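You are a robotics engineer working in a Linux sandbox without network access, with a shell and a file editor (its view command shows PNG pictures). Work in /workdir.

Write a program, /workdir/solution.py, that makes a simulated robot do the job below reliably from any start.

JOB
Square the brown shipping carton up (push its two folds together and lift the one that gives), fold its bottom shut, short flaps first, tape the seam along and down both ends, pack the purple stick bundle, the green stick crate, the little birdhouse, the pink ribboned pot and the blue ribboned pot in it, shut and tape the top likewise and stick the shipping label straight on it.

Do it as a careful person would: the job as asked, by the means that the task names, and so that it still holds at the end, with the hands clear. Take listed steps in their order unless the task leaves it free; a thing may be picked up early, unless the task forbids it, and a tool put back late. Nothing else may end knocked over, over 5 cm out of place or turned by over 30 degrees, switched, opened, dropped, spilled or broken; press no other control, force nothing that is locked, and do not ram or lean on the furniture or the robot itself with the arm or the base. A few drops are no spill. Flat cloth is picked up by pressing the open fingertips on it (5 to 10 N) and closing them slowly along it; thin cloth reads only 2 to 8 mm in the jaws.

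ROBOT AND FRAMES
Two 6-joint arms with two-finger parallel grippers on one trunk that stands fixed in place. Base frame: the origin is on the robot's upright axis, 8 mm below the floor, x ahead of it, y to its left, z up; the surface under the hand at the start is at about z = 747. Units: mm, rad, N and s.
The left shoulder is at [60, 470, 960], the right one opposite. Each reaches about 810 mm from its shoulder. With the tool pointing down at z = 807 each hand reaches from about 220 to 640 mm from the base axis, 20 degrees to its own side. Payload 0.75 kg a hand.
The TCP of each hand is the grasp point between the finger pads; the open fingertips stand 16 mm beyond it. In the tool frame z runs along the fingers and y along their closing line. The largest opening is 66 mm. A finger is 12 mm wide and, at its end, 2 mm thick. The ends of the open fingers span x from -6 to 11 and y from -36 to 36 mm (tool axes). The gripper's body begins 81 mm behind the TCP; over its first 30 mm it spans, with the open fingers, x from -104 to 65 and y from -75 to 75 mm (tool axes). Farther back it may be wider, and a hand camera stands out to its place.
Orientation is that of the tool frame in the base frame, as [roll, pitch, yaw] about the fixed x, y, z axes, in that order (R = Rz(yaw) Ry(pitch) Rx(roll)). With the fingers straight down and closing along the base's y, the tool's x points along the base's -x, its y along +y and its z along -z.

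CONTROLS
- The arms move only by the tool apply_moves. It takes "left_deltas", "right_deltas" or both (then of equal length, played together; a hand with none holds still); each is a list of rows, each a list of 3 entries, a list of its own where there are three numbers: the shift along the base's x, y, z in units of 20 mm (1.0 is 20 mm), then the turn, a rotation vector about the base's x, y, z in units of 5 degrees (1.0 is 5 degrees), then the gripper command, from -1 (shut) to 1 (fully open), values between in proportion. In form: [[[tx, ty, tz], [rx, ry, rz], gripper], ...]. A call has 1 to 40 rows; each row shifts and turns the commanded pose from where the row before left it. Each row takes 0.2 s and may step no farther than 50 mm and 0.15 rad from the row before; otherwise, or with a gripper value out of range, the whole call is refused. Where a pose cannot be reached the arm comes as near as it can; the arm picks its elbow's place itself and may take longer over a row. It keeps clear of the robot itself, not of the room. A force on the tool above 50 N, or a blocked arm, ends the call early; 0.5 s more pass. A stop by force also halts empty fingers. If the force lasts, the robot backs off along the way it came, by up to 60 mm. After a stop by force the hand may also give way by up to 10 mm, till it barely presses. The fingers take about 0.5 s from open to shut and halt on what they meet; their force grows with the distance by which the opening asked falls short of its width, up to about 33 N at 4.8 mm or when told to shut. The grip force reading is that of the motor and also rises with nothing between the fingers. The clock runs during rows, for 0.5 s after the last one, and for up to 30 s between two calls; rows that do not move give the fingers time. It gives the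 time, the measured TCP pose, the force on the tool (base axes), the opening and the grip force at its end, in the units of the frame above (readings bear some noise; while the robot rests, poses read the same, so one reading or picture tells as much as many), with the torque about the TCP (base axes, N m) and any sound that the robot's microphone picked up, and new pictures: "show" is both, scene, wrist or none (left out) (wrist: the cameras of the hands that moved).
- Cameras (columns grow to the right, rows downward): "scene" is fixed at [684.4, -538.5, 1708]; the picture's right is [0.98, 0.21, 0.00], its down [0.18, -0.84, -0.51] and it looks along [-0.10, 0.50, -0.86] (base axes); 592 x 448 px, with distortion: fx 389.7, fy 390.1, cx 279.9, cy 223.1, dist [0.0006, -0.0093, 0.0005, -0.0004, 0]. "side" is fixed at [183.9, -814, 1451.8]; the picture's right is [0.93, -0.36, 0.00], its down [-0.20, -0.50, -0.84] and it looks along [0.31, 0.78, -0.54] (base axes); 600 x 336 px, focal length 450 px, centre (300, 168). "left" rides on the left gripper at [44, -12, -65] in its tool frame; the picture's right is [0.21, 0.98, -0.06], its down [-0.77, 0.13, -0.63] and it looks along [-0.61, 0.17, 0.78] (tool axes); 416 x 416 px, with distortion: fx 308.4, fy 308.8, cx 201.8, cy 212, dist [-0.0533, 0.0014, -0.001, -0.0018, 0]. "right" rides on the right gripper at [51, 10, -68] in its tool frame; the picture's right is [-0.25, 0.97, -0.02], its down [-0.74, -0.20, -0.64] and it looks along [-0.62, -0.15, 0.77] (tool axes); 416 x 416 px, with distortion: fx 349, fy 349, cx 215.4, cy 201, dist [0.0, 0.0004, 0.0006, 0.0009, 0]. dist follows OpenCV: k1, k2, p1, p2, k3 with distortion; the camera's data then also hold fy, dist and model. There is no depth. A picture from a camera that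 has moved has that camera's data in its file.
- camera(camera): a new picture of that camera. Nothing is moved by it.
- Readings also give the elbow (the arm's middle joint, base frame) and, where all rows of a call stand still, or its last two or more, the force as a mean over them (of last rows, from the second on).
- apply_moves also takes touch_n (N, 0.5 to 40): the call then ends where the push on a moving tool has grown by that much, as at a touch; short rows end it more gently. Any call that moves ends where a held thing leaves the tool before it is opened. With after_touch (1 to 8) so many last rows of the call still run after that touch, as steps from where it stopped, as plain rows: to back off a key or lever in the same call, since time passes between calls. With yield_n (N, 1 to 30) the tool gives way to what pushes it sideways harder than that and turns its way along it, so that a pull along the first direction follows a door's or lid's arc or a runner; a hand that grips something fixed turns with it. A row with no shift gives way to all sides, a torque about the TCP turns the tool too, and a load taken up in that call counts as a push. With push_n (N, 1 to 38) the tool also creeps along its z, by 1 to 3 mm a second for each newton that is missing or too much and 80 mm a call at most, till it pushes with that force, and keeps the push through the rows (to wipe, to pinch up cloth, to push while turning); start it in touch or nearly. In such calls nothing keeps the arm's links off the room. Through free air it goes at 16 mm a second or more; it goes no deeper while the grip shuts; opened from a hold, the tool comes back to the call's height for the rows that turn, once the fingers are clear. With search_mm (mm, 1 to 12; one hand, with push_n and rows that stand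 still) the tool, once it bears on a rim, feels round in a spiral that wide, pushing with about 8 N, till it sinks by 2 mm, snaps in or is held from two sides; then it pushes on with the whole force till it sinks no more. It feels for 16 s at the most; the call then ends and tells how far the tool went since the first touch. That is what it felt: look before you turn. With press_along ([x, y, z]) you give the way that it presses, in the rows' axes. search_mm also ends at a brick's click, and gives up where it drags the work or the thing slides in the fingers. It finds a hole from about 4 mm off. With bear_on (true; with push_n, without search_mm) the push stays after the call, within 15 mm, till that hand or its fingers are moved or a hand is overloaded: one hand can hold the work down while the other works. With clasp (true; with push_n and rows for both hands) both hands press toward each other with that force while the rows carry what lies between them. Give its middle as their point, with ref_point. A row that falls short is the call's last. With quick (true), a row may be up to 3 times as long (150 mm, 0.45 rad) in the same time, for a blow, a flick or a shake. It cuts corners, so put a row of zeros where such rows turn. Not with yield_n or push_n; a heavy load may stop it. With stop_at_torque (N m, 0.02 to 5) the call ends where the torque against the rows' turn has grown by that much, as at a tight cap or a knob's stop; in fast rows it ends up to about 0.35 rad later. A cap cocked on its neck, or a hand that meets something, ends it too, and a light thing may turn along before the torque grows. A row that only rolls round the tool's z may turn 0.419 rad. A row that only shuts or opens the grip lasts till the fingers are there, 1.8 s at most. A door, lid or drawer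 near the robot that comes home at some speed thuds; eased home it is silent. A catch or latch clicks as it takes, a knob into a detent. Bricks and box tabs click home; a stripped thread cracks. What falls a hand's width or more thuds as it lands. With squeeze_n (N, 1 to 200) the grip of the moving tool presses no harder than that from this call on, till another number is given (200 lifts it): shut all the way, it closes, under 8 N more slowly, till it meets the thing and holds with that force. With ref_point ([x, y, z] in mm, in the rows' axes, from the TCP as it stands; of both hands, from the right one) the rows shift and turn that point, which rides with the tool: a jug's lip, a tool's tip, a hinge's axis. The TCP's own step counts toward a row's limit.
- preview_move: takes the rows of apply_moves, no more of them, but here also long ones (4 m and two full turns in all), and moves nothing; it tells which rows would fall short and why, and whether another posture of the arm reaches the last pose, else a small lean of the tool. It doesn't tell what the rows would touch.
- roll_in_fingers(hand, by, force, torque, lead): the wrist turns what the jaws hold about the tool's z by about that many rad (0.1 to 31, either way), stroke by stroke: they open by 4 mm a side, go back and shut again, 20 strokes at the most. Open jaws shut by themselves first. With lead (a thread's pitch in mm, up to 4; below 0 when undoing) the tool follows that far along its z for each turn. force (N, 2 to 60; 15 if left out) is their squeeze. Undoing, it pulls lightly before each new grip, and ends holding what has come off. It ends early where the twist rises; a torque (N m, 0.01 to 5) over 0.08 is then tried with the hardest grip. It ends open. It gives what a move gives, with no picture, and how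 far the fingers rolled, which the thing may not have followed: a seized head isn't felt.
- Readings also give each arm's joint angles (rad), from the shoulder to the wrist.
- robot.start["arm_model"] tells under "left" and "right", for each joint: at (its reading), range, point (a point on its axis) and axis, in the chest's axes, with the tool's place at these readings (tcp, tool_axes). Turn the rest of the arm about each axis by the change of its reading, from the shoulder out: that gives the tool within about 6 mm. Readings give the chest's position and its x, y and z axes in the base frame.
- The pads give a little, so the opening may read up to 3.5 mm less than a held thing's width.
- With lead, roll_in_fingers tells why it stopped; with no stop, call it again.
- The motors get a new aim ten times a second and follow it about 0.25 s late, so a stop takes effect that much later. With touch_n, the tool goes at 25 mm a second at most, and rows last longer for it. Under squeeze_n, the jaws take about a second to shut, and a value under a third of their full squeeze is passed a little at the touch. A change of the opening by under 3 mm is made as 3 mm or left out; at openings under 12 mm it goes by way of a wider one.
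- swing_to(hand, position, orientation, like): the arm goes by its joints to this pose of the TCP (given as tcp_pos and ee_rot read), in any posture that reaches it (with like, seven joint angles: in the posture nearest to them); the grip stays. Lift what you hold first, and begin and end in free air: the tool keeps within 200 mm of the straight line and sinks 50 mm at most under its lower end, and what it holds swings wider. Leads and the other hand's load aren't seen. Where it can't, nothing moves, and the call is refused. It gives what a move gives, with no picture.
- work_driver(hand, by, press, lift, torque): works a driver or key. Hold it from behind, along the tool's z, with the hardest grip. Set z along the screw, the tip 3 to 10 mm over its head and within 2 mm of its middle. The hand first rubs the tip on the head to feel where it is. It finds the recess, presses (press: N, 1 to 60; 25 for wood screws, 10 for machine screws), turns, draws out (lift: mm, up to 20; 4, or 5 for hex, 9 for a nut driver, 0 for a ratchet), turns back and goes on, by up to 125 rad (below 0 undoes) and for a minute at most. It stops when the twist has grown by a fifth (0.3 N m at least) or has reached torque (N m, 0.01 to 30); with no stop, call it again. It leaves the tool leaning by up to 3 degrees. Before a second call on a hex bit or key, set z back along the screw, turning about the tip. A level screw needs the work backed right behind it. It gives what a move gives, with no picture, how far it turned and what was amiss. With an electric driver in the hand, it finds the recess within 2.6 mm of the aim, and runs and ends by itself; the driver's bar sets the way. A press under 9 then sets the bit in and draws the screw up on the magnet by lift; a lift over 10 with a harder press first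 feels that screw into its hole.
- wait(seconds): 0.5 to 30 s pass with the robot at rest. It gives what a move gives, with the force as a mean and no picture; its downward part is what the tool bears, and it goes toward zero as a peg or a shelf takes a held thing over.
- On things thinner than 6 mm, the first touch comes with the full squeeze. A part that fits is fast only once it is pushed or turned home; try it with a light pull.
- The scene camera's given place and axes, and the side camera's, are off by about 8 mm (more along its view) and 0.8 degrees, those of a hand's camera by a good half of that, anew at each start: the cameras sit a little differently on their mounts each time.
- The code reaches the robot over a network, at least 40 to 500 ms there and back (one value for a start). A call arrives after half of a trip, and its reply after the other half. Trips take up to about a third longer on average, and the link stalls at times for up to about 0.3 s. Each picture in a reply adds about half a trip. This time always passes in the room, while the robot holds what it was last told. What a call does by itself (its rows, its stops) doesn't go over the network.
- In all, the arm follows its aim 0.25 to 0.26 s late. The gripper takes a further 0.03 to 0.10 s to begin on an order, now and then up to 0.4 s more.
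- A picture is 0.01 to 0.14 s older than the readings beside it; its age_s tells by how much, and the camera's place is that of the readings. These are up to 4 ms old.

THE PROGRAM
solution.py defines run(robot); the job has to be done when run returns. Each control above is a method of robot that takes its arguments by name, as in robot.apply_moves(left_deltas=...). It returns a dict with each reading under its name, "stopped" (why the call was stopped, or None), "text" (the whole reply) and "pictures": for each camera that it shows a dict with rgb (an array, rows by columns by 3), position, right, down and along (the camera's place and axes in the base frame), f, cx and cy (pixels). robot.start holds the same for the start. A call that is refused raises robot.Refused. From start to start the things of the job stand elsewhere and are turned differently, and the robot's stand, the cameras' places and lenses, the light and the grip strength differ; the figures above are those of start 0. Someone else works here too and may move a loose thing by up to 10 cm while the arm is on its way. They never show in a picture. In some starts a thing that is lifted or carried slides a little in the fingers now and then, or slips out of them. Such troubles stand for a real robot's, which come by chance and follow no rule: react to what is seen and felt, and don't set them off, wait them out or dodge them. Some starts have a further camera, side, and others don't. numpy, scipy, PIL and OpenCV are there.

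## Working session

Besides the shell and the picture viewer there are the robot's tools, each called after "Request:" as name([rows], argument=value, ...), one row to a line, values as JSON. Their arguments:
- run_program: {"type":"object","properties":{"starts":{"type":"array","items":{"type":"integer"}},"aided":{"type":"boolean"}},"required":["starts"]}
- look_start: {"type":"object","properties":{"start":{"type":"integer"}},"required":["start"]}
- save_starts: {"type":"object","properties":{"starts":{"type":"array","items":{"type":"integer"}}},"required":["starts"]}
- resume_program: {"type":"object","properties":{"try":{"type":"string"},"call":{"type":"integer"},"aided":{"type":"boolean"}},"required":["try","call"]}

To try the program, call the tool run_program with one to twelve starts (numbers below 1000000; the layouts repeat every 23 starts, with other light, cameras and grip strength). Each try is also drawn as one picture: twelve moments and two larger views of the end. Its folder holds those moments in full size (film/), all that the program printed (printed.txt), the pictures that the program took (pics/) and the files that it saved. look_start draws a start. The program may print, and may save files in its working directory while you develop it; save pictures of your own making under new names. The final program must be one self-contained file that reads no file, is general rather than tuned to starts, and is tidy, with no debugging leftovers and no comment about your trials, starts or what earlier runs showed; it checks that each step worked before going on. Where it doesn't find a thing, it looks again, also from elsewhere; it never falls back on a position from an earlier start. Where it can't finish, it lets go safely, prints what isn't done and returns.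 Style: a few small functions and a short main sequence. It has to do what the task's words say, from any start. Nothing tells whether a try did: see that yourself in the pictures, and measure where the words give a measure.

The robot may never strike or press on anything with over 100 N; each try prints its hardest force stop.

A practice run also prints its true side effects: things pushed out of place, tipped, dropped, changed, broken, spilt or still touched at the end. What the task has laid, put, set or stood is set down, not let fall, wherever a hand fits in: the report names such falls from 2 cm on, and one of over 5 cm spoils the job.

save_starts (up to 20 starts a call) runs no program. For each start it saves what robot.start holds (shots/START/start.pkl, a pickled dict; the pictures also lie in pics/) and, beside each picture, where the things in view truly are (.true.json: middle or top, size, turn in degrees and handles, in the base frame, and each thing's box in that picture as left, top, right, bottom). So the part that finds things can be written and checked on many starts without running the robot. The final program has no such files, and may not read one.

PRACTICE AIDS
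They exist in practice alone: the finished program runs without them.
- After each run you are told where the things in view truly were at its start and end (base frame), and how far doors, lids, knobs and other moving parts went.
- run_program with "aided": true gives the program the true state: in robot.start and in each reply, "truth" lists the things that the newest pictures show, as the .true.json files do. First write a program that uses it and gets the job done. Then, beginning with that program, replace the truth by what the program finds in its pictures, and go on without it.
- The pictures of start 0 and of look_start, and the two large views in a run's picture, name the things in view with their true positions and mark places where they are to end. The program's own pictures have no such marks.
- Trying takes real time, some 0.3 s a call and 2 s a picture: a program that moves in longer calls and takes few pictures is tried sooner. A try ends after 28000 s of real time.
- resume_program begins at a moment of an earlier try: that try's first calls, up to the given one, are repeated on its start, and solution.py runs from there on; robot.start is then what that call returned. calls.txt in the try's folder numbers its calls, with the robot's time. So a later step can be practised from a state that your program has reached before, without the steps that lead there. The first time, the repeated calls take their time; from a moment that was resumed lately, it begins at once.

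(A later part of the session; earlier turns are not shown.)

Request:
run_program(starts=[35,36,37,38,39,40,41,42,43,44,45,25], aided=true)

```text
start 35: the program ran to its end; ended at 2548 s after 1202 calls; force stops 1, the hardest at 50 N; side effects: none; picture: runs/094_start35/film.png
truly, at the start (base frame, mm): purple stick bundle middle [348.0, 142.0, 747.0], turned -1.0 degrees; brown shipping carton inside top [366.0, -46.0, 823.0], turned -89.0 degrees; green stick crate middle [478.0, 143.0, 751.0], turned 172.0 degrees; little birdhouse middle [693.0, 225.0, 766.0], turned 152.0 degrees; pink ribboned pot middle [613.0, 132.0, 765.0], turned 163.0 degrees; blue ribboned pot middle [479.0, 243.0, 765.0], turned -62.0 degrees; shipping label middle [658.0, -422.0, 810.0], turned -87.0 degrees; brown shipping carton back bottom flap middle [318.0, -216.0, 746.0], turned to 0.0 degrees (shut 90.0, open 0.0); brown shipping carton front bottom flap middle [317.0, -46.0, 736.0], turned to 0.0 degrees (shut 90.0, open 0.0); brown shipping carton left bottom flap middle [320.0, -11.0, 743.0], turned to 0.0 degrees (shut 90.0, open 0.0); brown shipping carton right bottom flap middle [323.0, -251.0, 739.0], turned to -0.0 degrees (shut 90.0, open 0.0); brown shipping carton back wall middle [412.0, -215.0, 746.0], turned to 178.0 degrees (shut 90.0, open 0.0); brown shipping carton left wall middle [410.0, -10.0, 743.0], turned to 2.0 degrees (shut 90.0, open 0.0); brown shipping carton right wall middle [413.0, -251.0, 739.0], turned to 2.0 degrees (shut 90.0, open 0.0); brown shipping carton back top flap middle [506.0, -215.0, 746.0], turned to 0.0 degrees (shut 90.0, open 0.0); brown shipping carton left top flap middle [500.0, -10.0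, 743.0], turned to 0.0 degrees (shut 90.0, open 0.0)
truly, at the end (base frame, mm): brown shipping carton middle [456.0, 29.0, 787.0], turned -50.0 degrees; purple stick bundle middle [445.0, -41.0, 754.0], turned -21.0 degrees; brown shipping carton inside top [389.0, -27.0, 742.0], turned -50.0 degrees; green stick crate middle [358.0, 12.0, 758.0], turned -81.0 degrees; little birdhouse middle [411.0, -104.0, 773.0], turned 102.0 degrees; pink ribboned pot middle [368.0, -58.0, 769.0], turned 142.0 degrees; blue ribboned pot middle [411.0, 18.0, 771.0], turned -42.0 degrees; shipping label middle [661.0, -421.0, 810.0], turned -86.0 degrees; red tape gun middle [421.0, -463.0, 764.0], turned 42.0 degrees; teal satin reel middle [408.0, -674.0, 743.0], turned -93.0 degrees; brown shipping carton right top flap middle [440.0, -89.0, 834.0], turned to 90.0 degrees (shut 90.0, open 0.0); brown shipping carton back top flap middle [357.0, -57.0, 838.0], turned to 90.2 degrees (shut 90.0, open 0.0)
truly, parts that move: brown shipping carton back bottom flap turns from 90 (shut) to 0 (open) degrees: 0 at the start, -3.3 to 90.3 on the way, 90 at the end; brown shipping carton front bottom flap turns from 90 (shut) to 0 (open) degrees: 0 at the start, 0 to 90.3 on the way, 90 at the end; brown shipping carton left bottom flap turns from 90 (shut) to 0 (open) degrees: 0 at the start, -0.6 to 96.2 on the way, 89.7 at the end; brown shipping carton right bottom flap turns from 90 (shut) to 0 (open) degrees: -0 at the start, -0 to 103.7 on the way, 89.7 at the end; brown shipping carton back wall turns from 90 (shut) to 0 (open) degrees: 178 at the start, 89.7 to 178 on the way, 90.9 at the end; brown shipping carton left wall turns from 90 (shut) to 0 (open) degrees: 2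 at the start, 2 to 90.3 on the way, 89.1 at the end; brown shipping carton right wall turns from 90 (shut) to 0 (open) degrees: 2 at the start, 2 to 90.3 on the way, 89.1 at the end; brown shipping carton back top flap turns from 90 (shut) to 0 (open) degrees: 0 at the start, -82.1 to 90.3 on the way, 90.2 at the end

start 36: the program ran to its end; ended at 1878 s after 941 calls; force stops 14, the hardest at 50 N; side effects: pc gun is still touched; picture: runs/094_start36/film.png
truly, at the start (base frame, mm): brown shipping carton middle [444.0, 91.0, 750.0], turned -79.0 degrees; purple stick bundle middle [652.0, 373.0, 760.0], turned 122.0 degrees; brown shipping carton inside top [400.0, 83.0, 837.0], turned -79.0 degrees; green stick crate middle [414.0, 322.0, 764.0], turned -8.0 degrees; little birdhouse middle [365.0, 420.0, 779.0], turned -122.0 degrees; pink ribboned pot middle [509.0, 396.0, 779.0], turned 141.0 degrees; blue ribboned pot middle [548.0, 270.0, 779.0], turned -89.0 degrees; shipping label middle [711.0, -287.0, 824.0], turned -47.0 degrees; brown shipping carton back bottom flap middle [384.0, -93.0, 760.0], turned to 0.0 degrees (shut 90.0, open 0.0); brown shipping carton front bottom flap middle [352.0, 74.0, 750.0], turned to 0.0 degrees (shut 90.0, open 0.0); brown shipping carton left bottom flap middle [349.0, 109.0, 757.0], turned to 0.0 degrees (shut 90.0, open 0.0); brown shipping carton right bottom flap middle [394.0, -127.0, 753.0], turned to -0.0 degrees (shut 90.0, open 0.0); brown shipping carton back wall middle [476.0, -75.0, 760.0], turned to 178.0 degrees (shut 90.0, open 0.0); brown shipping carton left wall middle [438.0, 126.0, 757.0], turned to 2.0 degrees (shut 90.0, open 0.0); brown shipping carton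 back top flap middle [568.0, -58.0, 760.0], turned to 0.0 degrees (shut 90.0, open 0.0); brown shipping carton front top flap middle [536.0, 109.0, 750.0], turned to 0.0 degrees (shut 90.0, open 0.0)
truly, at the end (base frame, mm): brown shipping carton middle [455.0, 11.0, 801.0], turned -57.0 degrees; purple stick bundle middle [390.0, -73.0, 767.0], turned 93.0 degrees; brown shipping carton inside top [382.0, -36.0, 756.0], turned -57.0 degrees; green stick crate middle [321.0, 2.0, 772.0], turned 167.0 degrees; little birdhouse middle [452.0, -66.0, 787.0], turned -178.0 degrees; pink ribboned pot middle [401.0, 20.0, 786.0], turned -19.0 degrees; blue ribboned pot middle [340.0, -62.0, 782.0], turned 140.0 degrees; shipping label middle [711.0, -287.0, 824.0], turned -47.0 degrees; red tape gun middle [207.0, 151.0, 890.0], turned -57.0 degrees; brown shipping carton left wall middle [316.0, 64.0, 801.0], turned to 89.1 degrees (shut 90.0, open 0.0); brown shipping carton left top flap middle [340.0, 29.0, 848.0], turned to 90.0 degrees (shut 90.0, open 0.0); brown shipping carton left bottom flap middle [340.0, 29.0, 754.0], turned to 89.7 degrees (shut 90.0, open 0.0); brown shipping carton front top flap middle [419.0, -12.0, 851.0], turned to 90.3 degrees (shut 90.0, open 0.0); brown shipping carton back top flap middle [347.0, -62.0, 851.0], turned to 90.2 degrees (shut 90.0, open 0.0); brown shipping carton back wall middle [311.0, -86.0, 801.0], turned to 90.9 degrees (shut 90.0, open 0.0); brown shipping carton back bottom flap middle [347.0, -62.0, 750.0], turned to 90.0 degrees (shut 90.0, open 0.0)
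truly, parts that move: brown shipping carton back bottom flap turns from 90 (shut) to 0 (open) degrees: 0 at the start, -4.2 to 90.3 on the way, 90 at the end; brown shipping carton front bottom flap turns from 90 (shut) to 0 (open) degrees: 0 at the start, -0.1 to 90.3 on the way, 90 at the end; brown shipping carton left bottom flap turns from 90 (shut) to 0 (open) degrees: 0 at the start, -0.3 to 93.8 on the way, 89.7 at the end; brown shipping carton right bottom flap turns from 90 (shut) to 0 (open) degrees: -0 at the start, -0 to 105.2 on the way, 89.7 at the end; brown shipping carton back wall turns from 90 (shut) to 0 (open) degrees: 178 at the start, 90.3 to 178 on the way, 90.9 at the end; brown shipping carton left wall turns from 90 (shut) to 0 (open) degrees: 2 at the start, 2 to 89.8 on the way, 89.1 at the end; brown shipping carton back top flap turns from 90 (shut) to 0 (open) degrees: 0 at the start, -84.2 to 90.3 on the way, 90.2 at the end; brown shipping carton front top flap turns from 90 (shut) to 0 (open) degrees: 0 at the start, -78.5 to 90.3 on the way, 90.3 at the end

start 37: the program ran to its end; ended at 1964 s after 949 calls; force stops 0; side effects: none; picture: runs/094_start37/film.png
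truly, at the start (base frame, mm): brown shipping carton middle [386.0, 37.0, 732.0], turned -91.0 degrees; purple stick bundle middle [316.0, 257.0, 742.0], turned -125.0 degrees; brown shipping carton inside top [341.0, 38.0, 819.0], turned -91.0 degrees; green stick crate middle [396.0, 263.0, 746.0], turned -105.0 degrees; little birdhouse middle [528.0, 343.0, 761.0], turned 27.0 degrees; pink ribboned pot middle [372.0, 377.0, 761.0], turned 89.0 degrees; blue ribboned pot middle [613.0, 141.0, 761.0], turned -29.0 degrees; shipping label middle [611.0, -391.0, 806.0], turned -98.0 degrees; brown shipping carton back wall middle [382.0, -132.0, 742.0], turned to 178.0 degrees (shut 90.0, open 0.0); brown shipping carton back bottom flap middle [288.0, -130.0, 742.0], turned to 0.0 degrees (shut 90.0, open 0.0); brown shipping carton front bottom flap middle [292.0, 40.0, 732.0], turned to 0.0 degrees (shut 90.0, open 0.0); brown shipping carton left wall middle [387.0, 72.0, 739.0], turned to 2.0 degrees (shut 90.0, open 0.0); brown shipping carton back top flap middle [475.0, -135.0, 742.0], turned to 0.0 degrees (shut 90.0, open 0.0); brown shipping carton left bottom flap middle [297.0, 75.0, 739.0], turned to 0.0 degrees (shut 90.0, open 0.0); brown shipping carton front top flap middle [479.0, 35.0, 732.0], turned to 0.0 degrees (shut 90.0, open 0.0); brown shipping carton left top flap middle [476.0, 70.0, 739.0], turned to 0.0 degrees (shut 90.0, open 0.0)
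truly, at the end (base frame, mm): brown shipping carton middle [448.0, 31.0, 783.0], turned -59.0 degrees; purple stick bundle middle [400.0, -37.0, 749.0], turned 151.0 degrees; brown shipping carton inside top [373.0, -13.0, 738.0], turned -59.0 degrees; green stick crate middle [364.0, 51.0, 754.0], turned 76.0 degrees; little birdhouse middle [369.0, -87.0, 769.0], turned -120.0 degrees; pink ribboned pot middle [310.0, -5.0, 768.0], turned -74.0 degrees; blue ribboned pot middle [411.0, 12.0, 764.0], turned 12.0 degrees; shipping label middle [611.0, -391.0, 806.0], turned -98.0 degrees; red tape gun middle [391.0, -405.0, 759.0], turned -16.0 degrees; teal satin reel middle [299.0, -553.0, 738.0], turned -82.0 degrees; brown shipping carton left top flap middle [298.0, 113.0, 864.0], turned to -37.1 degrees (shut 90.0, open 0.0); orange satin reel middle [349.0, -615.0, 738.0], turned -96.0 degrees; brown shipping carton right top flap middle [446.0, -136.0, 868.0], turned to -26.6 degrees (shut 90.0, open 0.0); brown shipping carton back top flap middle [294.0, -63.0, 876.0], turned to -8.6 degrees (shut 90.0, open 0.0); ribbon post middle [333.0, -719.0, 784.0], turned -96.0 degrees
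truly, parts that move: brown shipping carton back wall turns from 90 (shut) to 0 (open) degrees: 178 at the start, 90.5 to 178 on the way, 90.7 at the end; brown shipping carton back bottom flap turns from 90 (shut) to 0 (open) degrees: 0 at the start, -3.6 to 90.3 on the way, 90 at the end; brown shipping carton front bottom flap turns from 90 (shut) to 0 (open) degrees: 0 at the start, 0 to 90.3 on the way, 90 at the end; brown shipping carton left wall turns from 90 (shut) to 0 (open) degrees: 2 at the start, 2 to 89.5 on the way, 89.3 at the end; brown shipping carton back top flap turns from 90 (shut) to 0 (open) degrees: 0 at the start, -80.3 to 7.7 on the way, -8.6 at the end; brown shipping carton left bottom flap turns from 90 (shut) to 0 (open) degrees: 0 at the start, -1.6 to 95 on the way, 89.7 at the end; brown shipping carton front top flap turns from 90 (shut) to 0 (open) degrees: 0 at the start, -79.9 to 9 on the way, -7.4 at the end; brown shipping carton left top flap turns from 90 (shut) to 0 (open) degrees: 0 at the start, -76.9 to 0 on the way, -37.1 at the end

start 38: the program ran to its end; ended at 2343 s after 1015 calls; force stops 1, the hardest at 50 N; side effects: none; picture: runs/094_start38/film.png
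truly, at the start (base frame, mm): brown shipping carton middle [430.0, 166.0, 739.0], turned -83.0 degrees; purple stick bundle middle [391.0, 466.0, 749.0], turned -142.0 degrees; brown shipping carton inside top [385.0, 161.0, 825.0], turned -83.0 degrees; green stick crate middle [623.0, 100.0, 753.0], turned -50.0 degrees; little birdhouse middle [326.0, 334.0, 768.0], turned 167.0 degrees; pink ribboned pot middle [628.0, 271.0, 767.0], turned -175.0 degrees; blue ribboned pot middle [523.0, 345.0, 767.0], turned 66.0 degrees; shipping label middle [676.0, -223.0, 812.0], turned -83.0 degrees; ribbon post middle [510.0, -630.0, 791.0], turned -83.0 degrees; orange satin reel middle [517.0, -542.0, 745.0], turned -124.0 degrees; teal satin reel middle [446.0, -472.0, 745.0], turned -117.0 degrees; brown shipping carton left wall middle [426.0, 201.0, 746.0], turned to 2.0 degrees (shut 90.0, open 0.0); brown shipping carton left top flap middle [515.0, 212.0, 746.0], turned to 0.0 degrees (shut 90.0, open 0.0); brown shipping carton left bottom flap middle [336.0, 191.0, 746.0], turned to 0.0 degrees (shut 90.0, open 0.0); brown shipping carton front top flap middle [523.0, 177.0, 739.0], turned to 0.0 degrees (shut 90.0, open 0.0); stick tray middle [701.0, -516.0, 749.0], turned -81.0 degrees
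truly, at the end (base frame, mm): brown shipping carton middle [458.0, 32.0, 789.0], turned -50.0 degrees; purple stick bundle middle [364.0, -16.0, 755.0], turned -82.0 degrees; brown shipping carton inside top [392.0, -24.0, 745.0], turned -50.0 degrees; green stick crate middle [433.0, -27.0, 759.0], turned 9.0 degrees; little birdhouse middle [412.0, -104.0, 775.0], turned 84.0 degrees; pink ribboned pot middle [317.0, -5.0, 775.0], turned 14.0 degrees; blue ribboned pot middle [416.0, 23.0, 773.0], turned -57.0 degrees; shipping label middle [680.0, -221.0, 812.0], turned -84.0 degrees; teal satin reel middle [446.0, -472.0, 745.0], turned -117.0 degrees; red tape gun middle [450.0, -239.0, 766.0], turned 1.0 degrees; orange satin reel middle [517.0, -542.0, 745.0], turned -124.0 degrees; ribbon post middle [510.0, -630.0, 791.0], turned -83.0 degrees; brown shipping carton right top flap middle [443.0, -85.0, 836.0], turned to 89.9 degrees (shut 90.0, open 0.0)
truly, parts that move: brown shipping carton left wall turns from 90 (shut) to 0 (open) degrees: 2 at the start, 2 to 90 on the way, 89.2 at the end; brown shipping carton left top flap turns from 90 (shut) to 0 (open) degrees: 0 at the start, -76.6 to 95 on the way, 89.9 at the end; brown shipping carton left bottom flap turns from 90 (shut) to 0 (open) degrees: 0 at the start, -0.2 to 94.1 on the way, 89.7 at the end; brown shipping carton front top flap turns from 90 (shut) to 0 (open) degrees: 0 at the start, -79.7 to 90.3 on the way, 90.2 at the end; brown shipping carton front bottom flap turns from 90 (shut) to 0 (open) degrees: 0 at the start, 0 to 90.3 on the way, 90 at the end; brown shipping carton back wall turns from 90 (shut) to 0 (open) degrees: 178 at the start, 90 to 178 on the way, 90.8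 at the end; brown shipping carton back bottom flap turns from 90 (shut) to 0 (open) degrees: 0 at the start, -4.5 to 90.3 on the way, 90 at the end; brown shipping carton right bottom flap turns from 90 (shut) to 0 (open) degrees: -0 at the start, -0.2 to 101.7 on the way, 89.7 at the end

start 39: the program ran to its end; ended at 2571 s after 1161 calls; force stops 0; side effects: none; picture: runs/094_start39/film.png
truly, at the start (base frame, mm): brown shipping carton middle [384.0, 20.0, 739.0], turned -96.0 degrees; purple stick bundle middle [402.0, 236.0, 749.0], turned 18.0 degrees; brown shipping carton inside top [339.0, 25.0, 826.0], turned -96.0 degrees; green stick crate middle [511.0, 323.0, 753.0], turned 30.0 degrees; little birdhouse middle [654.0, 341.0, 768.0], turned 2.0 degrees; pink ribboned pot middle [608.0, 270.0, 768.0], turned 102.0 degrees; blue ribboned pot middle [604.0, 122.0, 768.0], turned -81.0 degrees; shipping label middle [721.0, -366.0, 812.0], turned -83.0 degrees; brown shipping carton back wall middle [365.0, -149.0, 749.0], turned to 178.0 degrees (shut 90.0, open 0.0); brown shipping carton left wall middle [388.0, 55.0, 746.0], turned to 2.0 degrees (shut 90.0, open 0.0); brown shipping carton front bottom flap middle [290.0, 30.0, 739.0], turned to 0.0 degrees (shut 90.0, open 0.0); brown shipping carton back bottom flap middle [272.0, -138.0, 749.0], turned to 0.0 degrees (shut 90.0, open 0.0); brown shipping carton left bottom flap middle [298.0, 65.0, 746.0], turned to 0.0 degrees (shut 90.0, open 0.0); brown shipping carton front top flap middle [477.0, 10.0, 739.0], turned to 0.0 degrees (shut 90.0, open 0.0); brown shipping carton back top flap middle [458.0, -159.0, 749.0], turned to 0.0 degrees (shut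 90.0, open 0.0); brown shipping carton left top flap middle [477.0, 45.0, 746.0], turned to 0.0 degrees (shut 90.0, open 0.0)
truly, at the end (base frame, mm): brown shipping carton middle [456.0, 34.0, 789.0], turned -50.0 degrees; purple stick bundle middle [364.0, 10.0, 756.0], turned -50.0 degrees; brown shipping carton inside top [389.0, -21.0, 745.0], turned -50.0 degrees; green stick crate middle [408.0, -77.0, 760.0], turned -81.0 degrees; little birdhouse middle [395.0, 49.0, 775.0], turned 39.0 degrees; pink ribboned pot middle [326.0, -22.0, 775.0], turned 56.0 degrees; blue ribboned pot middle [464.0, -49.0, 775.0], turned -46.0 degrees; shipping label middle [359.0, -47.0, 842.0], turned 39.0 degrees; red tape gun middle [421.0, -366.0, 766.0], turned 21.0 degrees; teal satin reel middle [394.0, -588.0, 745.0], turned -94.0 degrees; orange satin reel middle [394.0, -666.0, 745.0], turned -94.0 degrees
truly, parts that move: brown shipping carton back wall turns from 90 (shut) to 0 (open) degrees: 178 at the start, 90.3 to 178 on the way, 91 at the end; brown shipping carton left wall turns from 90 (shut) to 0 (open) degrees: 2 at the start, 2 to 89.7 on the way, 89 at the end; brown shipping carton front bottom flap turns from 90 (shut) to 0 (open) degrees: 0 at the start, 0 to 90.3 on the way, 90 at the end; brown shipping carton back bottom flap turns from 90 (shut) to 0 (open) degrees: 0 at the start, -4.5 to 90.3 on the way, 90 at the end; brown shipping carton left bottom flap turns from 90 (shut) to 0 (open) degrees: 0 at the start, 0 to 92.7 on the way, 89.7 at the end; brown shipping carton front top flap turns from 90 (shut) to 0 (open) degrees: 0 at the start, -80.1 to 90.3 on the way, 90.1 at the end; brown shipping carton back top flap turns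 from 90 (shut) to 0 (open) degrees: 0 at the start, -80.5 to 90.3 on the way, 90.1 at the end; brown shipping carton left top flap turns from 90 (shut) to 0 (open) degrees: 0 at the start, -77.5 to 93.1 on the way, 89.8 at the end

start 40: the program ran to its end; ended at 1375 s after 602 calls; force stops 0; side effects: pc carton back bottom is still touched; pc carton front bottom is still touched; pc gun is still touched; picture: runs/094_start40/film.png
truly, at the start (base frame, mm): brown shipping carton middle [445.0, 88.0, 736.0], turned -83.0 degrees; purple stick bundle middle [526.0, 286.0, 747.0], turned 154.0 degrees; brown shipping carton inside top [400.0, 82.0, 823.0], turned -83.0 degrees; green stick crate middle [582.0, 342.0, 751.0], turned 142.0 degrees; little birdhouse middle [645.0, 234.0, 766.0], turned 29.0 degrees; pink ribboned pot middle [732.0, 263.0, 765.0], turned 120.0 degrees; blue ribboned pot middle [416.0, 310.0, 765.0], turned 159.0 degrees; shipping label middle [658.0, -364.0, 810.0], turned -120.0 degrees; brown shipping carton back bottom flap middle [372.0, -92.0, 746.0], turned to 0.0 degrees (shut 90.0, open 0.0); brown shipping carton back wall middle [465.0, -81.0, 746.0], turned to 178.0 degrees (shut 90.0, open 0.0); brown shipping carton front bottom flap middle [351.0, 76.0, 736.0], turned to 0.0 degrees (shut 90.0, open 0.0); brown shipping carton left bottom flap middle [351.0, 112.0, 743.0], turned to 0.0 degrees (shut 90.0, open 0.0); brown shipping carton left wall middle [440.0, 123.0, 743.0], turned to 2.0 degrees (shut 90.0, open 0.0); brown shipping carton back top flap middle [558.0, -70.0, 746.0], turned to 0.0 degrees (shut 90.0, open 0.0); brown shipping carton front top flap middle [538.0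, 99.0, 736.0], turned to 0.0 degrees (shut 90.0, open 0.0); brown shipping carton left top flap middle [530.0, 133.0, 743.0], turned to 0.0 degrees (shut 90.0, open 0.0)
truly, at the end (base frame, mm): brown shipping carton middle [341.0, -87.0, 871.0], turned -47.0 degrees; purple stick bundle middle [526.0, 286.0, 747.0], turned 154.0 degrees; brown shipping carton inside top [404.0, -28.0, 916.0], turned -47.0 degrees; green stick crate middle [582.0, 342.0, 751.0], turned 142.0 degrees; little birdhouse middle [645.0, 234.0, 766.0], turned 29.0 degrees; pink ribboned pot middle [718.0, 279.0, 765.0], turned 120.0 degrees; blue ribboned pot middle [416.0, 310.0, 765.0], turned 159.0 degrees; shipping label middle [658.0, -364.0, 810.0], turned -120.0 degrees; brown shipping carton left bottom flap middle [352.0, 26.0, 918.0], turned to 90.0 degrees (shut 90.0, open 0.0); red tape gun middle [583.0, -164.0, 1023.0], turned 74.0 degrees; brown shipping carton left wall middle [324.0, 59.0, 871.0], turned to 87.7 degrees (shut 90.0, open 0.0); brown shipping carton front bottom flap middle [372.0, -58.0, 922.0], turned to 90.3 degrees (shut 90.0, open 0.0); brown shipping carton back bottom flap middle [441.0, -3.0, 922.0], turned to 90.3 degrees (shut 90.0, open 0.0); brown shipping carton back wall middle [473.0, 26.0, 871.0], turned to 92.3 degrees (shut 90.0, open 0.0); brown shipping carton right bottom flap middle [461.0, -87.0, 918.0], turned to 90.0 degrees (shut 90.0, open 0.0); brown shipping carton left top flap middle [324.0, 59.0, 781.0], turned to 0.0 degrees (shut 90.0, open 0.0)
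truly, parts that move: brown shipping carton back bottom flap turns from 90 (shut) to 0 (open) degrees: 0 at the start, -4.3 to 90.3 on the way, 90.3 at the end; brown shipping carton back wall turns from 90 (shut) to 0 (open) degrees: 178 at the start, 88.7 to 178 on the way, 92.3 at the end; brown shipping carton front bottom flap turns from 90 (shut) to 0 (open) degrees: 0 at the start, 0 to 90.3 on the way, 90.3 at the end; brown shipping carton left bottom flap turns from 90 (shut) to 0 (open) degrees: 0 at the start, -0.4 to 96.4 on the way, 90 at the end; brown shipping carton left wall turns from 90 (shut) to 0 (open) degrees: 2 at the start, 2 to 91.3 on the way, 87.7 at the end; brown shipping carton back top flap turns from 90 (shut) to 0 (open) degrees: 0 at the start, -1.3 to 0.3 on the way, -0.7 at the end; brown shipping carton front top flap turns from 90 (shut) to 0 (open) degrees: 0 at the start, -1 to 2.8 on the way, -0.1 at the end; brown shipping carton left top flap turns from 90 (shut) to 0 (open) degrees: 0 at the start, 0 to 0 on the way, 0 at the end

start 41: the program ran to its end; ended at 2195 s after 1031 calls; force stops 4, the hardest at 51 N; side effects: none; picture: runs/094_start41/film.png
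truly, at the start (base frame, mm): purple stick bundle middle [492.0, 294.0, 747.0], turned 3.0 degrees; brown shipping carton inside top [412.0, 100.0, 824.0], turned -116.0 degrees; green stick crate middle [344.0, 274.0, 751.0], turned 174.0 degrees; little birdhouse middle [615.0, 180.0, 766.0], turned -106.0 degrees; pink ribboned pot middle [515.0, 364.0, 766.0], turned 72.0 degrees; blue ribboned pot middle [405.0, 358.0, 766.0], turned 121.0 degrees; shipping label middle [586.0, -337.0, 810.0], turned -110.0 degrees; brown shipping carton back wall middle [379.0, -72.0, 747.0], turned to 178.0 degrees (shut 90.0, open 0.0); brown shipping carton back bottom flap middle [294.0, -32.0, 747.0], turned to 0.0 degrees (shut 90.0, open 0.0); brown shipping carton back top flap middle [463.0, -113.0, 747.0], turned to 0.0 degrees (shut 90.0, open 0.0); brown shipping carton front bottom flap middle [368.0, 121.0, 737.0], turned to 0.0 degrees (shut 90.0, open 0.0); brown shipping carton left wall middle [468.0, 112.0, 744.0], turned to 2.0 degrees (shut 90.0, open 0.0); brown shipping carton left bottom flap middle [386.0, 151.0, 744.0], turned to 0.0 degrees (shut 90.0, open 0.0); brown shipping carton front top flap middle [537.0, 40.0, 737.0], turned to 0.0 degrees (shut 90.0, open 0.0); brown shipping carton left top flap middle [549.0, 74.0, 744.0], turned to 0.0 degrees (shut 90.0, open 0.0); red tape gun middle [366.0, -332.0, 764.0], turned -50.0 degrees
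truly, at the end (base frame, mm): brown shipping carton middle [463.0, 29.0, 787.0], turned -50.0 degrees; brown shipping carton inside top [396.0, -26.0, 743.0], turned -50.0 degrees; little birdhouse middle [480.0, -58.0, 773.0], turned -97.0 degrees; pink ribboned pot middle [431.0, 15.0, 769.0], turned 15.0 degrees; blue ribboned pot middle [356.0, -46.0, 771.0], turned 165.0 degrees; shipping label middle [588.0, -336.0, 810.0], turned -111.0 degrees; red tape gun middle [374.0, -340.0, 764.0], turned -50.0 degrees; teal satin reel middle [291.0, -557.0, 743.0], turned -96.0 degrees; orange satin reel middle [287.0, -635.0, 743.0], turned -96.0 degrees; brown shipping carton right top flap middle [447.0, -88.0, 834.0], turned to 90.0 degrees (shut 90.0, open 0.0)
truly, parts that move: brown shipping carton back wall turns from 90 (shut) to 0 (open) degrees: 178 at the start, 89.1 to 178 on the way, 91 at the end; brown shipping carton back bottom flap turns from 90 (shut) to 0 (open) degrees: 0 at the start, -3.5 to 90.3 on the way, 90 at the end; brown shipping carton back top flap turns from 90 (shut) to 0 (open) degrees: 0 at the start, -82.8 to 90.3 on the way, 90.2 at the end; brown shipping carton front bottom flap turns from 90 (shut) to 0 (open) degrees: 0 at the start, 0 to 90.3 on the way, 90 at the end; brown shipping carton left wall turns from 90 (shut) to 0 (open) degrees: 2 at the start, 2 to 90.9 on the way, 89 at the end; brown shipping carton left bottom flap turns from 90 (shut) to 0 (open) degrees: 0 at the start, -1.2 to 95 on the way, 89.7 at the end; brown shipping carton front top flap turns from 90 (shut) to 0 (open) degrees: 0 at the start, -79.2 to 90.3 on the way, 90.3 at the end; brown shipping carton left top flap turns from 90 (shut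) to 0 (open) degrees: 0 at the start, -78.6 to 92.9 on the way, 90 at the end

start 42: the program ran to its end; ended at 1787 s after 918 calls; force stops 1, the hardest at 64 N; side effects: none; picture: runs/094_start42/film.png
truly, at the start (base frame, mm): brown shipping carton middle [426.0, 81.0, 737.0], turned -95.0 degrees; purple stick bundle middle [285.0, 307.0, 747.0], turned -72.0 degrees; brown shipping carton inside top [381.0, 85.0, 824.0], turned -95.0 degrees; green stick crate middle [371.0, 316.0, 751.0], turned -141.0 degrees; little birdhouse middle [620.0, -34.0, 766.0], turned -118.0 degrees; pink ribboned pot middle [599.0, 199.0, 766.0], turned 133.0 degrees; blue ribboned pot middle [535.0, 296.0, 766.0], turned -168.0 degrees; shipping label middle [673.0, -326.0, 811.0], turned -99.0 degrees; brown shipping carton left bottom flap middle [339.0, 124.0, 744.0], turned to 0.0 degrees (shut 90.0, open 0.0); brown shipping carton left wall middle [428.0, 116.0, 744.0], turned to 2.0 degrees (shut 90.0, open 0.0); brown shipping carton front bottom flap middle [332.0, 89.0, 737.0], turned to 0.0 degrees (shut 90.0, open 0.0); teal satin reel middle [398.0, -612.0, 743.0], turned -121.0 degrees; orange satin reel middle [442.0, -655.0, 743.0], turned -88.0 degrees; ribbon post middle [440.0, -760.0, 789.0], turned -88.0 degrees; brown shipping carton left top flap middle [518.0, 109.0, 744.0], turned to 0.0 degrees (shut 90.0, open 0.0); brown shipping carton front top flap middle [519.0, 74.0, 737.0], turned to 0.0 degrees (shut 90.0, open 0.0)
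truly, at the end (base frame, mm): brown shipping carton middle [448.0, 27.0, 788.0], turned -60.0 degrees; purple stick bundle middle [379.0, -54.0, 754.0], turned 90.0 degrees; brown shipping carton inside top [373.0, -17.0, 743.0], turned -60.0 degrees; green stick crate middle [323.0, 22.0, 759.0], turned -14.0 degrees; little birdhouse middle [437.0, -59.0, 774.0], turned -180.0 degrees; pink ribboned pot middle [402.0, 35.0, 773.0], turned 180.0 degrees; blue ribboned pot middle [576.0, 254.0, 760.0], turned -140.0 degrees; shipping label middle [673.0, -326.0, 811.0], turned -99.0 degrees; red tape gun middle [448.0, -377.0, 764.0], turned -11.0 degrees; brown shipping carton right top flap middle [451.0, -147.0, 869.0], turned to -38.1 degrees (shut 90.0, open 0.0); brown shipping carton left top flap middle [299.0, 108.0, 868.0], turned to -38.4 degrees (shut 90.0, open 0.0); teal satin reel middle [398.0, -612.0, 743.0], turned -121.0 degrees; brown shipping carton back top flap middle [278.0, -80.0, 872.0], turned to -39.5 degrees (shut 90.0, open 0.0); orange satin reel middle [442.0, -655.0, 743.0], turned -88.0 degrees
truly, parts that move: brown shipping carton left bottom flap turns from 90 (shut) to 0 (open) degrees: 0 at the start, 0 to 94.8 on the way, 89.7 at the end; brown shipping carton left wall turns from 90 (shut) to 0 (open) degrees: 2 at the start, 2 to 90.3 on the way, 87.7 at the end; brown shipping carton front bottom flap turns from 90 (shut) to 0 (open) degrees: 0 at the start, 0 to 90.3 on the way, 90 at the end; brown shipping carton left top flap turns from 90 (shut) to 0 (open) degrees: 0 at the start, -79.3 to 0 on the way, -38.4 at the end; brown shipping carton front top flap turns from 90 (shut) to 0 (open) degrees: 0 at the start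, -82.1 to 1.6 on the way, -40 at the end; brown shipping carton back wall turns from 90 (shut) to 0 (open) degrees: 178 at the start, 89.7 to 178 on the way, 92.3 at the end; brown shipping carton back bottom flap turns from 90 (shut) to 0 (open) degrees: 0 at the start, -4.1 to 90.3 on the way, 90 at the end; brown shipping carton back top flap turns from 90 (shut) to 0 (open) degrees: 0 at the start, -81 to 1.3 on the way, -39.5 at the end

start 43: the program ran to its end; ended at 2322 s after 992 calls; force stops 0; side effects: none; picture: runs/094_start43/film.png
truly, at the start (base frame, mm): brown shipping carton middle [458.0, 158.0, 749.0], turned -87.0 degrees; purple stick bundle middle [251.0, 405.0, 759.0], turned -99.0 degrees; brown shipping carton inside top [413.0, 156.0, 836.0], turned -87.0 degrees; green stick crate middle [340.0, 338.0, 763.0], turned -150.0 degrees; little birdhouse middle [537.0, 339.0, 778.0], turned 109.0 degrees; pink ribboned pot middle [451.0, 423.0, 778.0], turned -64.0 degrees; blue ribboned pot middle [614.0, 267.0, 778.0], turned 35.0 degrees; shipping label middle [664.0, -253.0, 823.0], turned -84.0 degrees; brown shipping carton back bottom flap middle [373.0, -17.0, 759.0], turned to 0.0 degrees (shut 90.0, open 0.0); brown shipping carton right bottom flap middle [379.0, -51.0, 752.0], turned to -0.0 degrees (shut 90.0, open 0.0); brown shipping carton front bottom flap middle [364.0, 153.0, 749.0], turned to 0.0 degrees (shut 90.0, open 0.0); brown shipping carton back wall middle [467.0, -12.0, 759.0], turned to 178.0 degrees (shut 90.0, open 0.0); brown shipping carton left bottom flap middle [366.0, 188.0, 756.0], turned to 0.0 degrees (shut 90.0, open 0.0); brown shipping carton right wall middle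 [469.0, -47.0, 752.0], turned to 2.0 degrees (shut 90.0, open 0.0); brown shipping carton left wall middle [456.0, 193.0, 756.0], turned to 2.0 degrees (shut 90.0, open 0.0); brown shipping carton back top flap middle [560.0, -6.0, 759.0], turned to 0.0 degrees (shut 90.0, open 0.0)
truly, at the end (base frame, mm): brown shipping carton middle [460.0, 35.0, 800.0], turned -48.0 degrees; purple stick bundle middle [430.0, -37.0, 766.0], turned -19.0 degrees; brown shipping carton inside top [396.0, -23.0, 755.0], turned -48.0 degrees; green stick crate middle [372.0, 38.0, 771.0], turned -95.0 degrees; little birdhouse middle [410.0, -94.0, 786.0], turned 87.0 degrees; pink ribboned pot middle [434.0, 8.0, 781.0], turned -39.0 degrees; blue ribboned pot middle [335.0, -28.0, 785.0], turned -119.0 degrees; shipping label middle [366.0, -51.0, 852.0], turned 42.0 degrees; teal satin reel middle [475.0, -478.0, 755.0], turned -84.0 degrees; red tape gun middle [435.0, -267.0, 776.0], turned 37.0 degrees; orange satin reel middle [489.0, -555.0, 755.0], turned -84.0 degrees; ribbon post middle [496.0, -659.0, 801.0], turned -84.0 degrees; brown shipping carton back top flap middle [365.0, -54.0, 850.0], turned to 90.2 degrees (shut 90.0, open 0.0); brown shipping carton right top flap middle [449.0, -83.0, 847.0], turned to 89.9 degrees (shut 90.0, open 0.0); brown shipping carton back wall middle [333.0, -83.0, 800.0], turned to 90.6 degrees (shut 90.0, open 0.0)
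truly, parts that move: brown shipping carton back bottom flap turns from 90 (shut) to 0 (open) degrees: 0 at the start, -4.3 to 90.3 on the way, 90 at the end; brown shipping carton right bottom flap turns from 90 (shut) to 0 (open) degrees: -0 at the start, -0 to 99 on the way, 89.7 at the end; brown shipping carton front bottom flap turns from 90 (shut) to 0 (open) degrees: 0 at the start, 0 to 90.3 on the way, 90 at the end; brown shipping carton back wall turns from 90 (shut) to 0 (open) degrees: 178 at the start, 89.8 to 178 on the way, 90.6 at the end; brown shipping carton left bottom flap turns from 90 (shut) to 0 (open) degrees: 0 at the start, -0.6 to 96.1 on the way, 89.7 at the end; brown shipping carton right wall turns from 90 (shut) to 0 (open) degrees: 2 at the start, 2 to 90.2 on the way, 89.4 at the end; brown shipping carton left wall turns from 90 (shut) to 0 (open) degrees: 2 at the start, 2 to 90.2 on the way, 89.4 at the end; brown shipping carton back top flap turns from 90 (shut) to 0 (open) degrees: 0 at the start, -82.9 to 90.3 on the way, 90.2 at the end

start 44: the program ran to its end; ended at 1715 s after 906 calls; force stops 5, the hardest at 50 N; side effects: pc carton back bottom is still touched; pc carton front bottom is still touched; pc gun is still touched; picture: runs/094_start44/film.png
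truly, at the start (base frame, mm): purple stick bundle middle [361.0, 184.0, 752.0], turned 114.0 degrees; brown shipping carton inside top [437.0, -24.0, 829.0], turned -94.0 degrees; green stick crate middle [460.0, 145.0, 756.0], turned -65.0 degrees; little birdhouse middle [517.0, 251.0, 771.0], turned -66.0 degrees; pink ribboned pot middle [659.0, 250.0, 771.0], turned -178.0 degrees; blue ribboned pot middle [637.0, 122.0, 771.0], turned -100.0 degrees; shipping label middle [648.0, -456.0, 815.0], turned -94.0 degrees; brown shipping carton back bottom flap middle [374.0, -189.0, 752.0], turned to 0.0 degrees (shut 90.0, open 0.0); brown shipping carton back wall middle [468.0, -196.0, 752.0], turned to 178.0 degrees (shut 90.0, open 0.0); brown shipping carton front bottom flap middle [387.0, -20.0, 742.0], turned to 0.0 degrees (shut 90.0, open 0.0); brown shipping carton left bottom flap middle [394.0, 15.0, 749.0], turned to 0.0 degrees (shut 90.0, open 0.0); brown shipping carton left wall middle [484.0, 8.0, 749.0], turned to 2.0 degrees (shut 90.0, open 0.0); brown shipping carton back top flap middle [561.0, -204.0, 752.0], turned to 0.0 degrees (shut 90.0, open 0.0); red tape gun middle [427.0, -418.0, 769.0], turned 53.0 degrees; brown shipping carton front top flap middle [575.0, -34.0, 742.0], turned to 0.0 degrees (shut 90.0, open 0.0); brown shipping carton left top flap middle [573.0, 1.0, 749.0], turned to 0.0 degrees (shut 90.0, open 0.0)
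truly, at the end (base frame, mm): brown shipping carton middle [359.0, -64.0, 877.0], turned -26.0 degrees; purple stick bundle middle [368.0, 230.0, 752.0], turned 115.0 degrees; brown shipping carton inside top [397.0, 14.0, 921.0], turned -26.0 degrees; green stick crate middle [430.0, 271.0, 756.0], turned -75.0 degrees; little birdhouse middle [517.0, 251.0, 771.0], turned -66.0 degrees; pink ribboned pot middle [659.0, 250.0, 771.0], turned -178.0 degrees; blue ribboned pot middle [641.0, 120.0, 771.0], turned -96.0 degrees; shipping label middle [648.0, -456.0, 815.0], turned -94.0 degrees; brown shipping carton left bottom flap middle [326.0, 49.0, 924.0], turned to 89.7 degrees (shut 90.0, open 0.0); red tape gun middle [639.0, -89.0, 941.0], turned 121.0 degrees; brown shipping carton front bottom flap middle [378.0, -25.0, 928.0], turned to 89.7 degrees (shut 90.0, open 0.0); brown shipping carton left wall middle [288.0, 68.0, 877.0], turned to 89.7 degrees (shut 90.0, open 0.0); brown shipping carton back bottom flap middle [417.0, 53.0, 928.0], turned to 89.7 degrees (shut 90.0, open 0.0); brown shipping carton back wall middle [436.0, 92.0, 877.0], turned to 90.3 degrees (shut 90.0, open 0.0); brown shipping carton right bottom flap middle [468.0, -20.0, 924.0], turned to 89.7 degrees (shut 90.0, open 0.0); brown shipping carton left top flap middle [288.0, 68.0, 787.0], turned to 0.0 degrees (shut 90.0, open 0.0)
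truly, parts that move: brown shipping carton back bottom flap turns from 90 (shut) to 0 (open) degrees: 0 at the start, -4.7 to 90.3 on the way, 89.7 at the end; brown shipping carton back wall turns from 90 (shut) to 0 (open) degrees: 178 at the start, 88.2 to 178 on the way, 90.3 at the end; brown shipping carton front bottom flap turns from 90 (shut) to 0 (open) degrees: 0 at the start, -0.2 to 90.3 on the way, 89.7 at the end; brown shipping carton left bottom flap turns from 90 (shut) to 0 (open) degrees: 0 at the start, 0 to 99.5 on the way, 89.7 at the end; brown shipping carton left wall turns from 90 (shut) to 0 (open) degrees: 2 at the start, 2 to 91.8 on the way, 89.7 at the end; brown shipping carton back top flap turns from 90 (shut) to 0 (open) degrees: 0 at the start, -1 to 1.7 on the way, 0.1 at the end; brown shipping carton front top flap turns from 90 (shut) to 0 (open) degrees: 0 at the start, -0.5 to 3.3 on the way, 0.4 at the end; brown shipping carton left top flap turns from 90 (shut) to 0 (open) degrees: 0 at the start, 0 to 0 on the way, 0 at the end

start 45: the program ran to its end; ended at 1070 s after 480 calls; force stops 6, the hardest at 50 N; side effects: pc gun on the floor; pc pot pink on the floor; pc crate on the floor; picture: runs/094_start45/film.png
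truly, at the start (base frame, mm): brown shipping carton middle [420.0, 40.0, 742.0], turned -86.0 degrees; purple stick bundle middle [542.0, 223.0, 752.0], turned 154.0 degrees; brown shipping carton inside top [376.0, 37.0, 828.0], turned -86.0 degrees; green stick crate middle [334.0, 312.0, 756.0], turned -3.0 degrees; little birdhouse middle [543.0, 334.0, 771.0], turned 179.0 degrees; pink ribboned pot middle [436.0, 221.0, 770.0], turned 112.0 degrees; blue ribboned pot middle [658.0, 209.0, 770.0], turned 115.0 degrees; shipping label middle [662.0, -297.0, 815.0], turned -119.0 degrees; brown shipping carton front bottom flap middle [327.0, 33.0, 742.0], turned to 0.0 degrees (shut 90.0, open 0.0); brown shipping carton back bottom flap middle [340.0, -136.0, 752.0], turned to 0.0 degrees (shut 90.0, open 0.0); brown shipping carton left bottom flap middle [328.0, 68.0, 749.0], turned to 0.0 degrees (shut 90.0, open 0.0); brown shipping carton back wall middle [434.0, -129.0, 752.0], turned to 178.0 degrees (shut 90.0, open 0.0); brown shipping carton left wall middle [418.0, 75.0, 749.0], turned to 2.0 degrees (shut 90.0, open 0.0); brown shipping carton front top flap middle [514.0, 48.0, 742.0], turned to 0.0 degrees (shut 90.0, open 0.0); brown shipping carton left top flap middle [507.0, 82.0, 749.0], turned to 0.0 degrees (shut 90.0, open 0.0); brown shipping carton back top flap middle [527.0, -122.0, 752.0], turned to 0.0 degrees (shut 90.0, open 0.0)
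truly, at the end (base frame, mm): brown shipping carton middle [310.0, 282.0, 876.0], turned -89.0 degrees; purple stick bundle middle [543.0, 224.0, 752.0], turned 153.0 degrees; brown shipping carton inside top [396.0, 284.0, 921.0], turned -89.0 degrees; green stick crate middle [155.0, 1140.0, 16.0], turned -94.0 degrees; little birdhouse middle [543.0, 334.0, 771.0], turned 179.0 degrees; pink ribboned pot middle [363.0, 454.0, 24.0], turned 107.0 degrees; blue ribboned pot middle [658.0, 209.0, 770.0], turned 115.0 degrees; shipping label middle [662.0, -297.0, 815.0], turned -119.0 degrees; brown shipping carton back bottom flap middle [440.0, 285.0, 927.0], turned to 89.7 degrees (shut 90.0, open 0.0); brown shipping carton left bottom flap middle [395.0, 362.0, 923.0], turned to 89.7 degrees (shut 90.0, open 0.0); brown shipping carton front bottom flap middle [353.0, 283.0, 927.0], turned to 89.7 degrees (shut 90.0, open 0.0); brown shipping carton back wall middle [483.0, 286.0, 876.0], turned to 90.2 degrees (shut 90.0, open 0.0); brown shipping carton right bottom flap middle [398.0, 205.0, 923.0], turned to 89.7 degrees (shut 90.0, open 0.0); brown shipping carton left wall middle [394.0, 406.0, 876.0], turned to 89.8 degrees (shut 90.0, open 0.0); brown shipping carton right wall middle [399.0, 162.0, 876.0], turned to 89.8 degrees (shut 90.0, open 0.0); brown shipping carton back top flap middle [483.0, 286.0, 783.0], turned to -0.1 degrees (shut 90.0, open 0.0)
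truly, parts that move: brown shipping carton front bottom flap turns from 90 (shut) to 0 (open) degrees: 0 at the start, 0 to 90.3 on the way, 89.7 at the end; brown shipping carton back bottom flap turns from 90 (shut) to 0 (open) degrees: 0 at the start, -4.2 to 90.3 on the way, 89.7 at the end; brown shipping carton left bottom flap turns from 90 (shut) to 0 (open) degrees: 0 at the start, -0.4 to 95.1 on the way, 89.7 at the end; brown shipping carton back wall turns from 90 (shut) to 0 (open) degrees: 178 at the start, 89.1 to 178 on the way, 90.2 at the end; brown shipping carton left wall turns from 90 (shut) to 0 (open) degrees: 2 at the start, 2 to 90.9 on the way, 89.8 at the end; brown shipping carton front top flap turns from 90 (shut) to 0 (open) degrees: 0 at the start, -0.5 to 1.1 on the way, -0.1 at the end; brown shipping carton left top flap turns from 90 (shut) to 0 (open) degrees: 0 at the start, 0 to 1.4 on the way, 1.4 at the end; brown shipping carton back top flap turns from 90 (shut) to 0 (open) degrees: 0 at the start, -0.4 to 2.8 on the way, -0.1 at the end

start 25: the program ran to its end; ended at 1228 s after 571 calls; force stops 0; side effects: pc carton left bottom is still touched; pc carton back bottom is still touched; pc carton front bottom is still touched; picture: runs/094_start25/film.png
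truly, at the start (base frame, mm): brown shipping carton middle [280.0, 204.0, 735.0], turned -79.0 degrees; purple stick bundle middle [250.0, 453.0, 745.0], turned 4.0 degrees; brown shipping carton inside top [237.0, 195.0, 821.0], turned -79.0 degrees; green stick crate middle [447.0, 301.0, 749.0], turned 70.0 degrees; little birdhouse middle [378.0, 403.0, 764.0], turned 108.0 degrees; pink ribboned pot middle [431.0, 450.0, 763.0], turned 63.0 degrees; blue ribboned pot middle [526.0, 440.0, 763.0], turned -73.0 degrees; shipping label middle [713.0, -205.0, 808.0], turned -102.0 degrees; brown shipping carton back wall middle [314.0, 37.0, 744.0], turned to 178.0 degrees (shut 90.0, open 0.0); brown shipping carton back bottom flap middle [222.0, 19.0, 744.0], turned to 0.0 degrees (shut 90.0, open 0.0); brown shipping carton back top flap middle [406.0, 55.0, 744.0], turned to 0.0 degrees (shut 90.0, open 0.0); brown shipping carton front bottom flap middle [188.0, 185.0, 735.0], turned to 0.0 degrees (shut 90.0, open 0.0); red tape gun middle [437.0, -189.0, 762.0], turned 89.0 degrees; brown shipping carton left wall middle [274.0, 238.0, 742.0], turned to 2.0 degrees (shut 90.0, open 0.0); brown shipping carton left bottom flap middle [185.0, 220.0, 742.0], turned to 0.0 degrees (shut 90.0, open 0.0); brown shipping carton front top flap middle [372.0, 222.0, 735.0], turned to 0.0 degrees (shut 90.0, open 0.0)
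truly, at the end (base frame, mm): brown shipping carton middle [305.0, -51.0, 869.0], turned -39.0 degrees; purple stick bundle middle [250.0, 453.0, 745.0], turned 4.0 degrees; brown shipping carton inside top [361.0, 16.0, 914.0], turned -39.0 degrees; green stick crate middle [502.0, 307.0, 749.0], turned 108.0 degrees; little birdhouse middle [378.0, 403.0, 764.0], turned 108.0 degrees; pink ribboned pot middle [431.0, 450.0, 763.0], turned 63.0 degrees; blue ribboned pot middle [526.0, 440.0, 763.0], turned -73.0 degrees; shipping label middle [713.0, -205.0, 808.0], turned -102.0 degrees; brown shipping carton left bottom flap middle [300.0, 65.0, 916.0], turned to 90.0 degrees (shut 90.0, open 0.0); brown shipping carton front bottom flap middle [333.0, -18.0, 920.0], turned to 90.3 degrees (shut 90.0, open 0.0); brown shipping carton back bottom flap middle [390.0, 48.0, 920.0], turned to 90.3 degrees (shut 90.0, open 0.0); brown shipping carton right bottom flap middle [422.0, -35.0, 916.0], turned to 90.0 degrees (shut 90.0, open 0.0); brown shipping carton left wall middle [267.0, 93.0, 869.0], turned to 89.2 degrees (shut 90.0, open 0.0); brown shipping carton back wall middle [417.0, 81.0, 869.0], turned to 90.8 degrees (shut 90.0, open 0.0); brown shipping carton right wall middle [456.0, -62.0, 869.0], turned to 89.2 degrees (shut 90.0, open 0.0); brown shipping carton left top flap middle [267.0, 93.0, 779.0], turned to -0.0 degrees (shut 90.0, open 0.0)
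truly, parts that move: brown shipping carton back wall turns from 90 (shut) to 0 (open) degrees: 178 at the start, 90.3 to 178 on the way, 90.8 at the end; brown shipping carton back bottom flap turns from 90 (shut) to 0 (open) degrees: 0 at the start, -3.9 to 90.3 on the way, 90.3 at the end; brown shipping carton back top flap turns from 90 (shut) to 0 (open) degrees: 0 at the start, 0 to 0.3 on the way, 0.3 at the end; brown shipping carton front bottom flap turns from 90 (shut) to 0 (open) degrees: 0 at the start, 0 to 90.3 on the way, 90.3 at the end; brown shipping carton left wall turns from 90 (shut) to 0 (open) degrees: 2 at the start, 2 to 89.7 on the way, 89.2 at the end; brown shipping carton left bottom flap turns from 90 (shut) to 0 (open) degrees: 0 at the start, 0 to 97 on the way, 90 at the end; brown shipping carton front top flap turns from 90 (shut) to 0 (open) degrees: 0 at the start, -0.2 to 0.1 on the way, -0.2 at the end; brown shipping carton left top flap turns from 90 (shut) to 0 (open) degrees: 0 at the start, 0 to 0 on the way, -0 at the end
```

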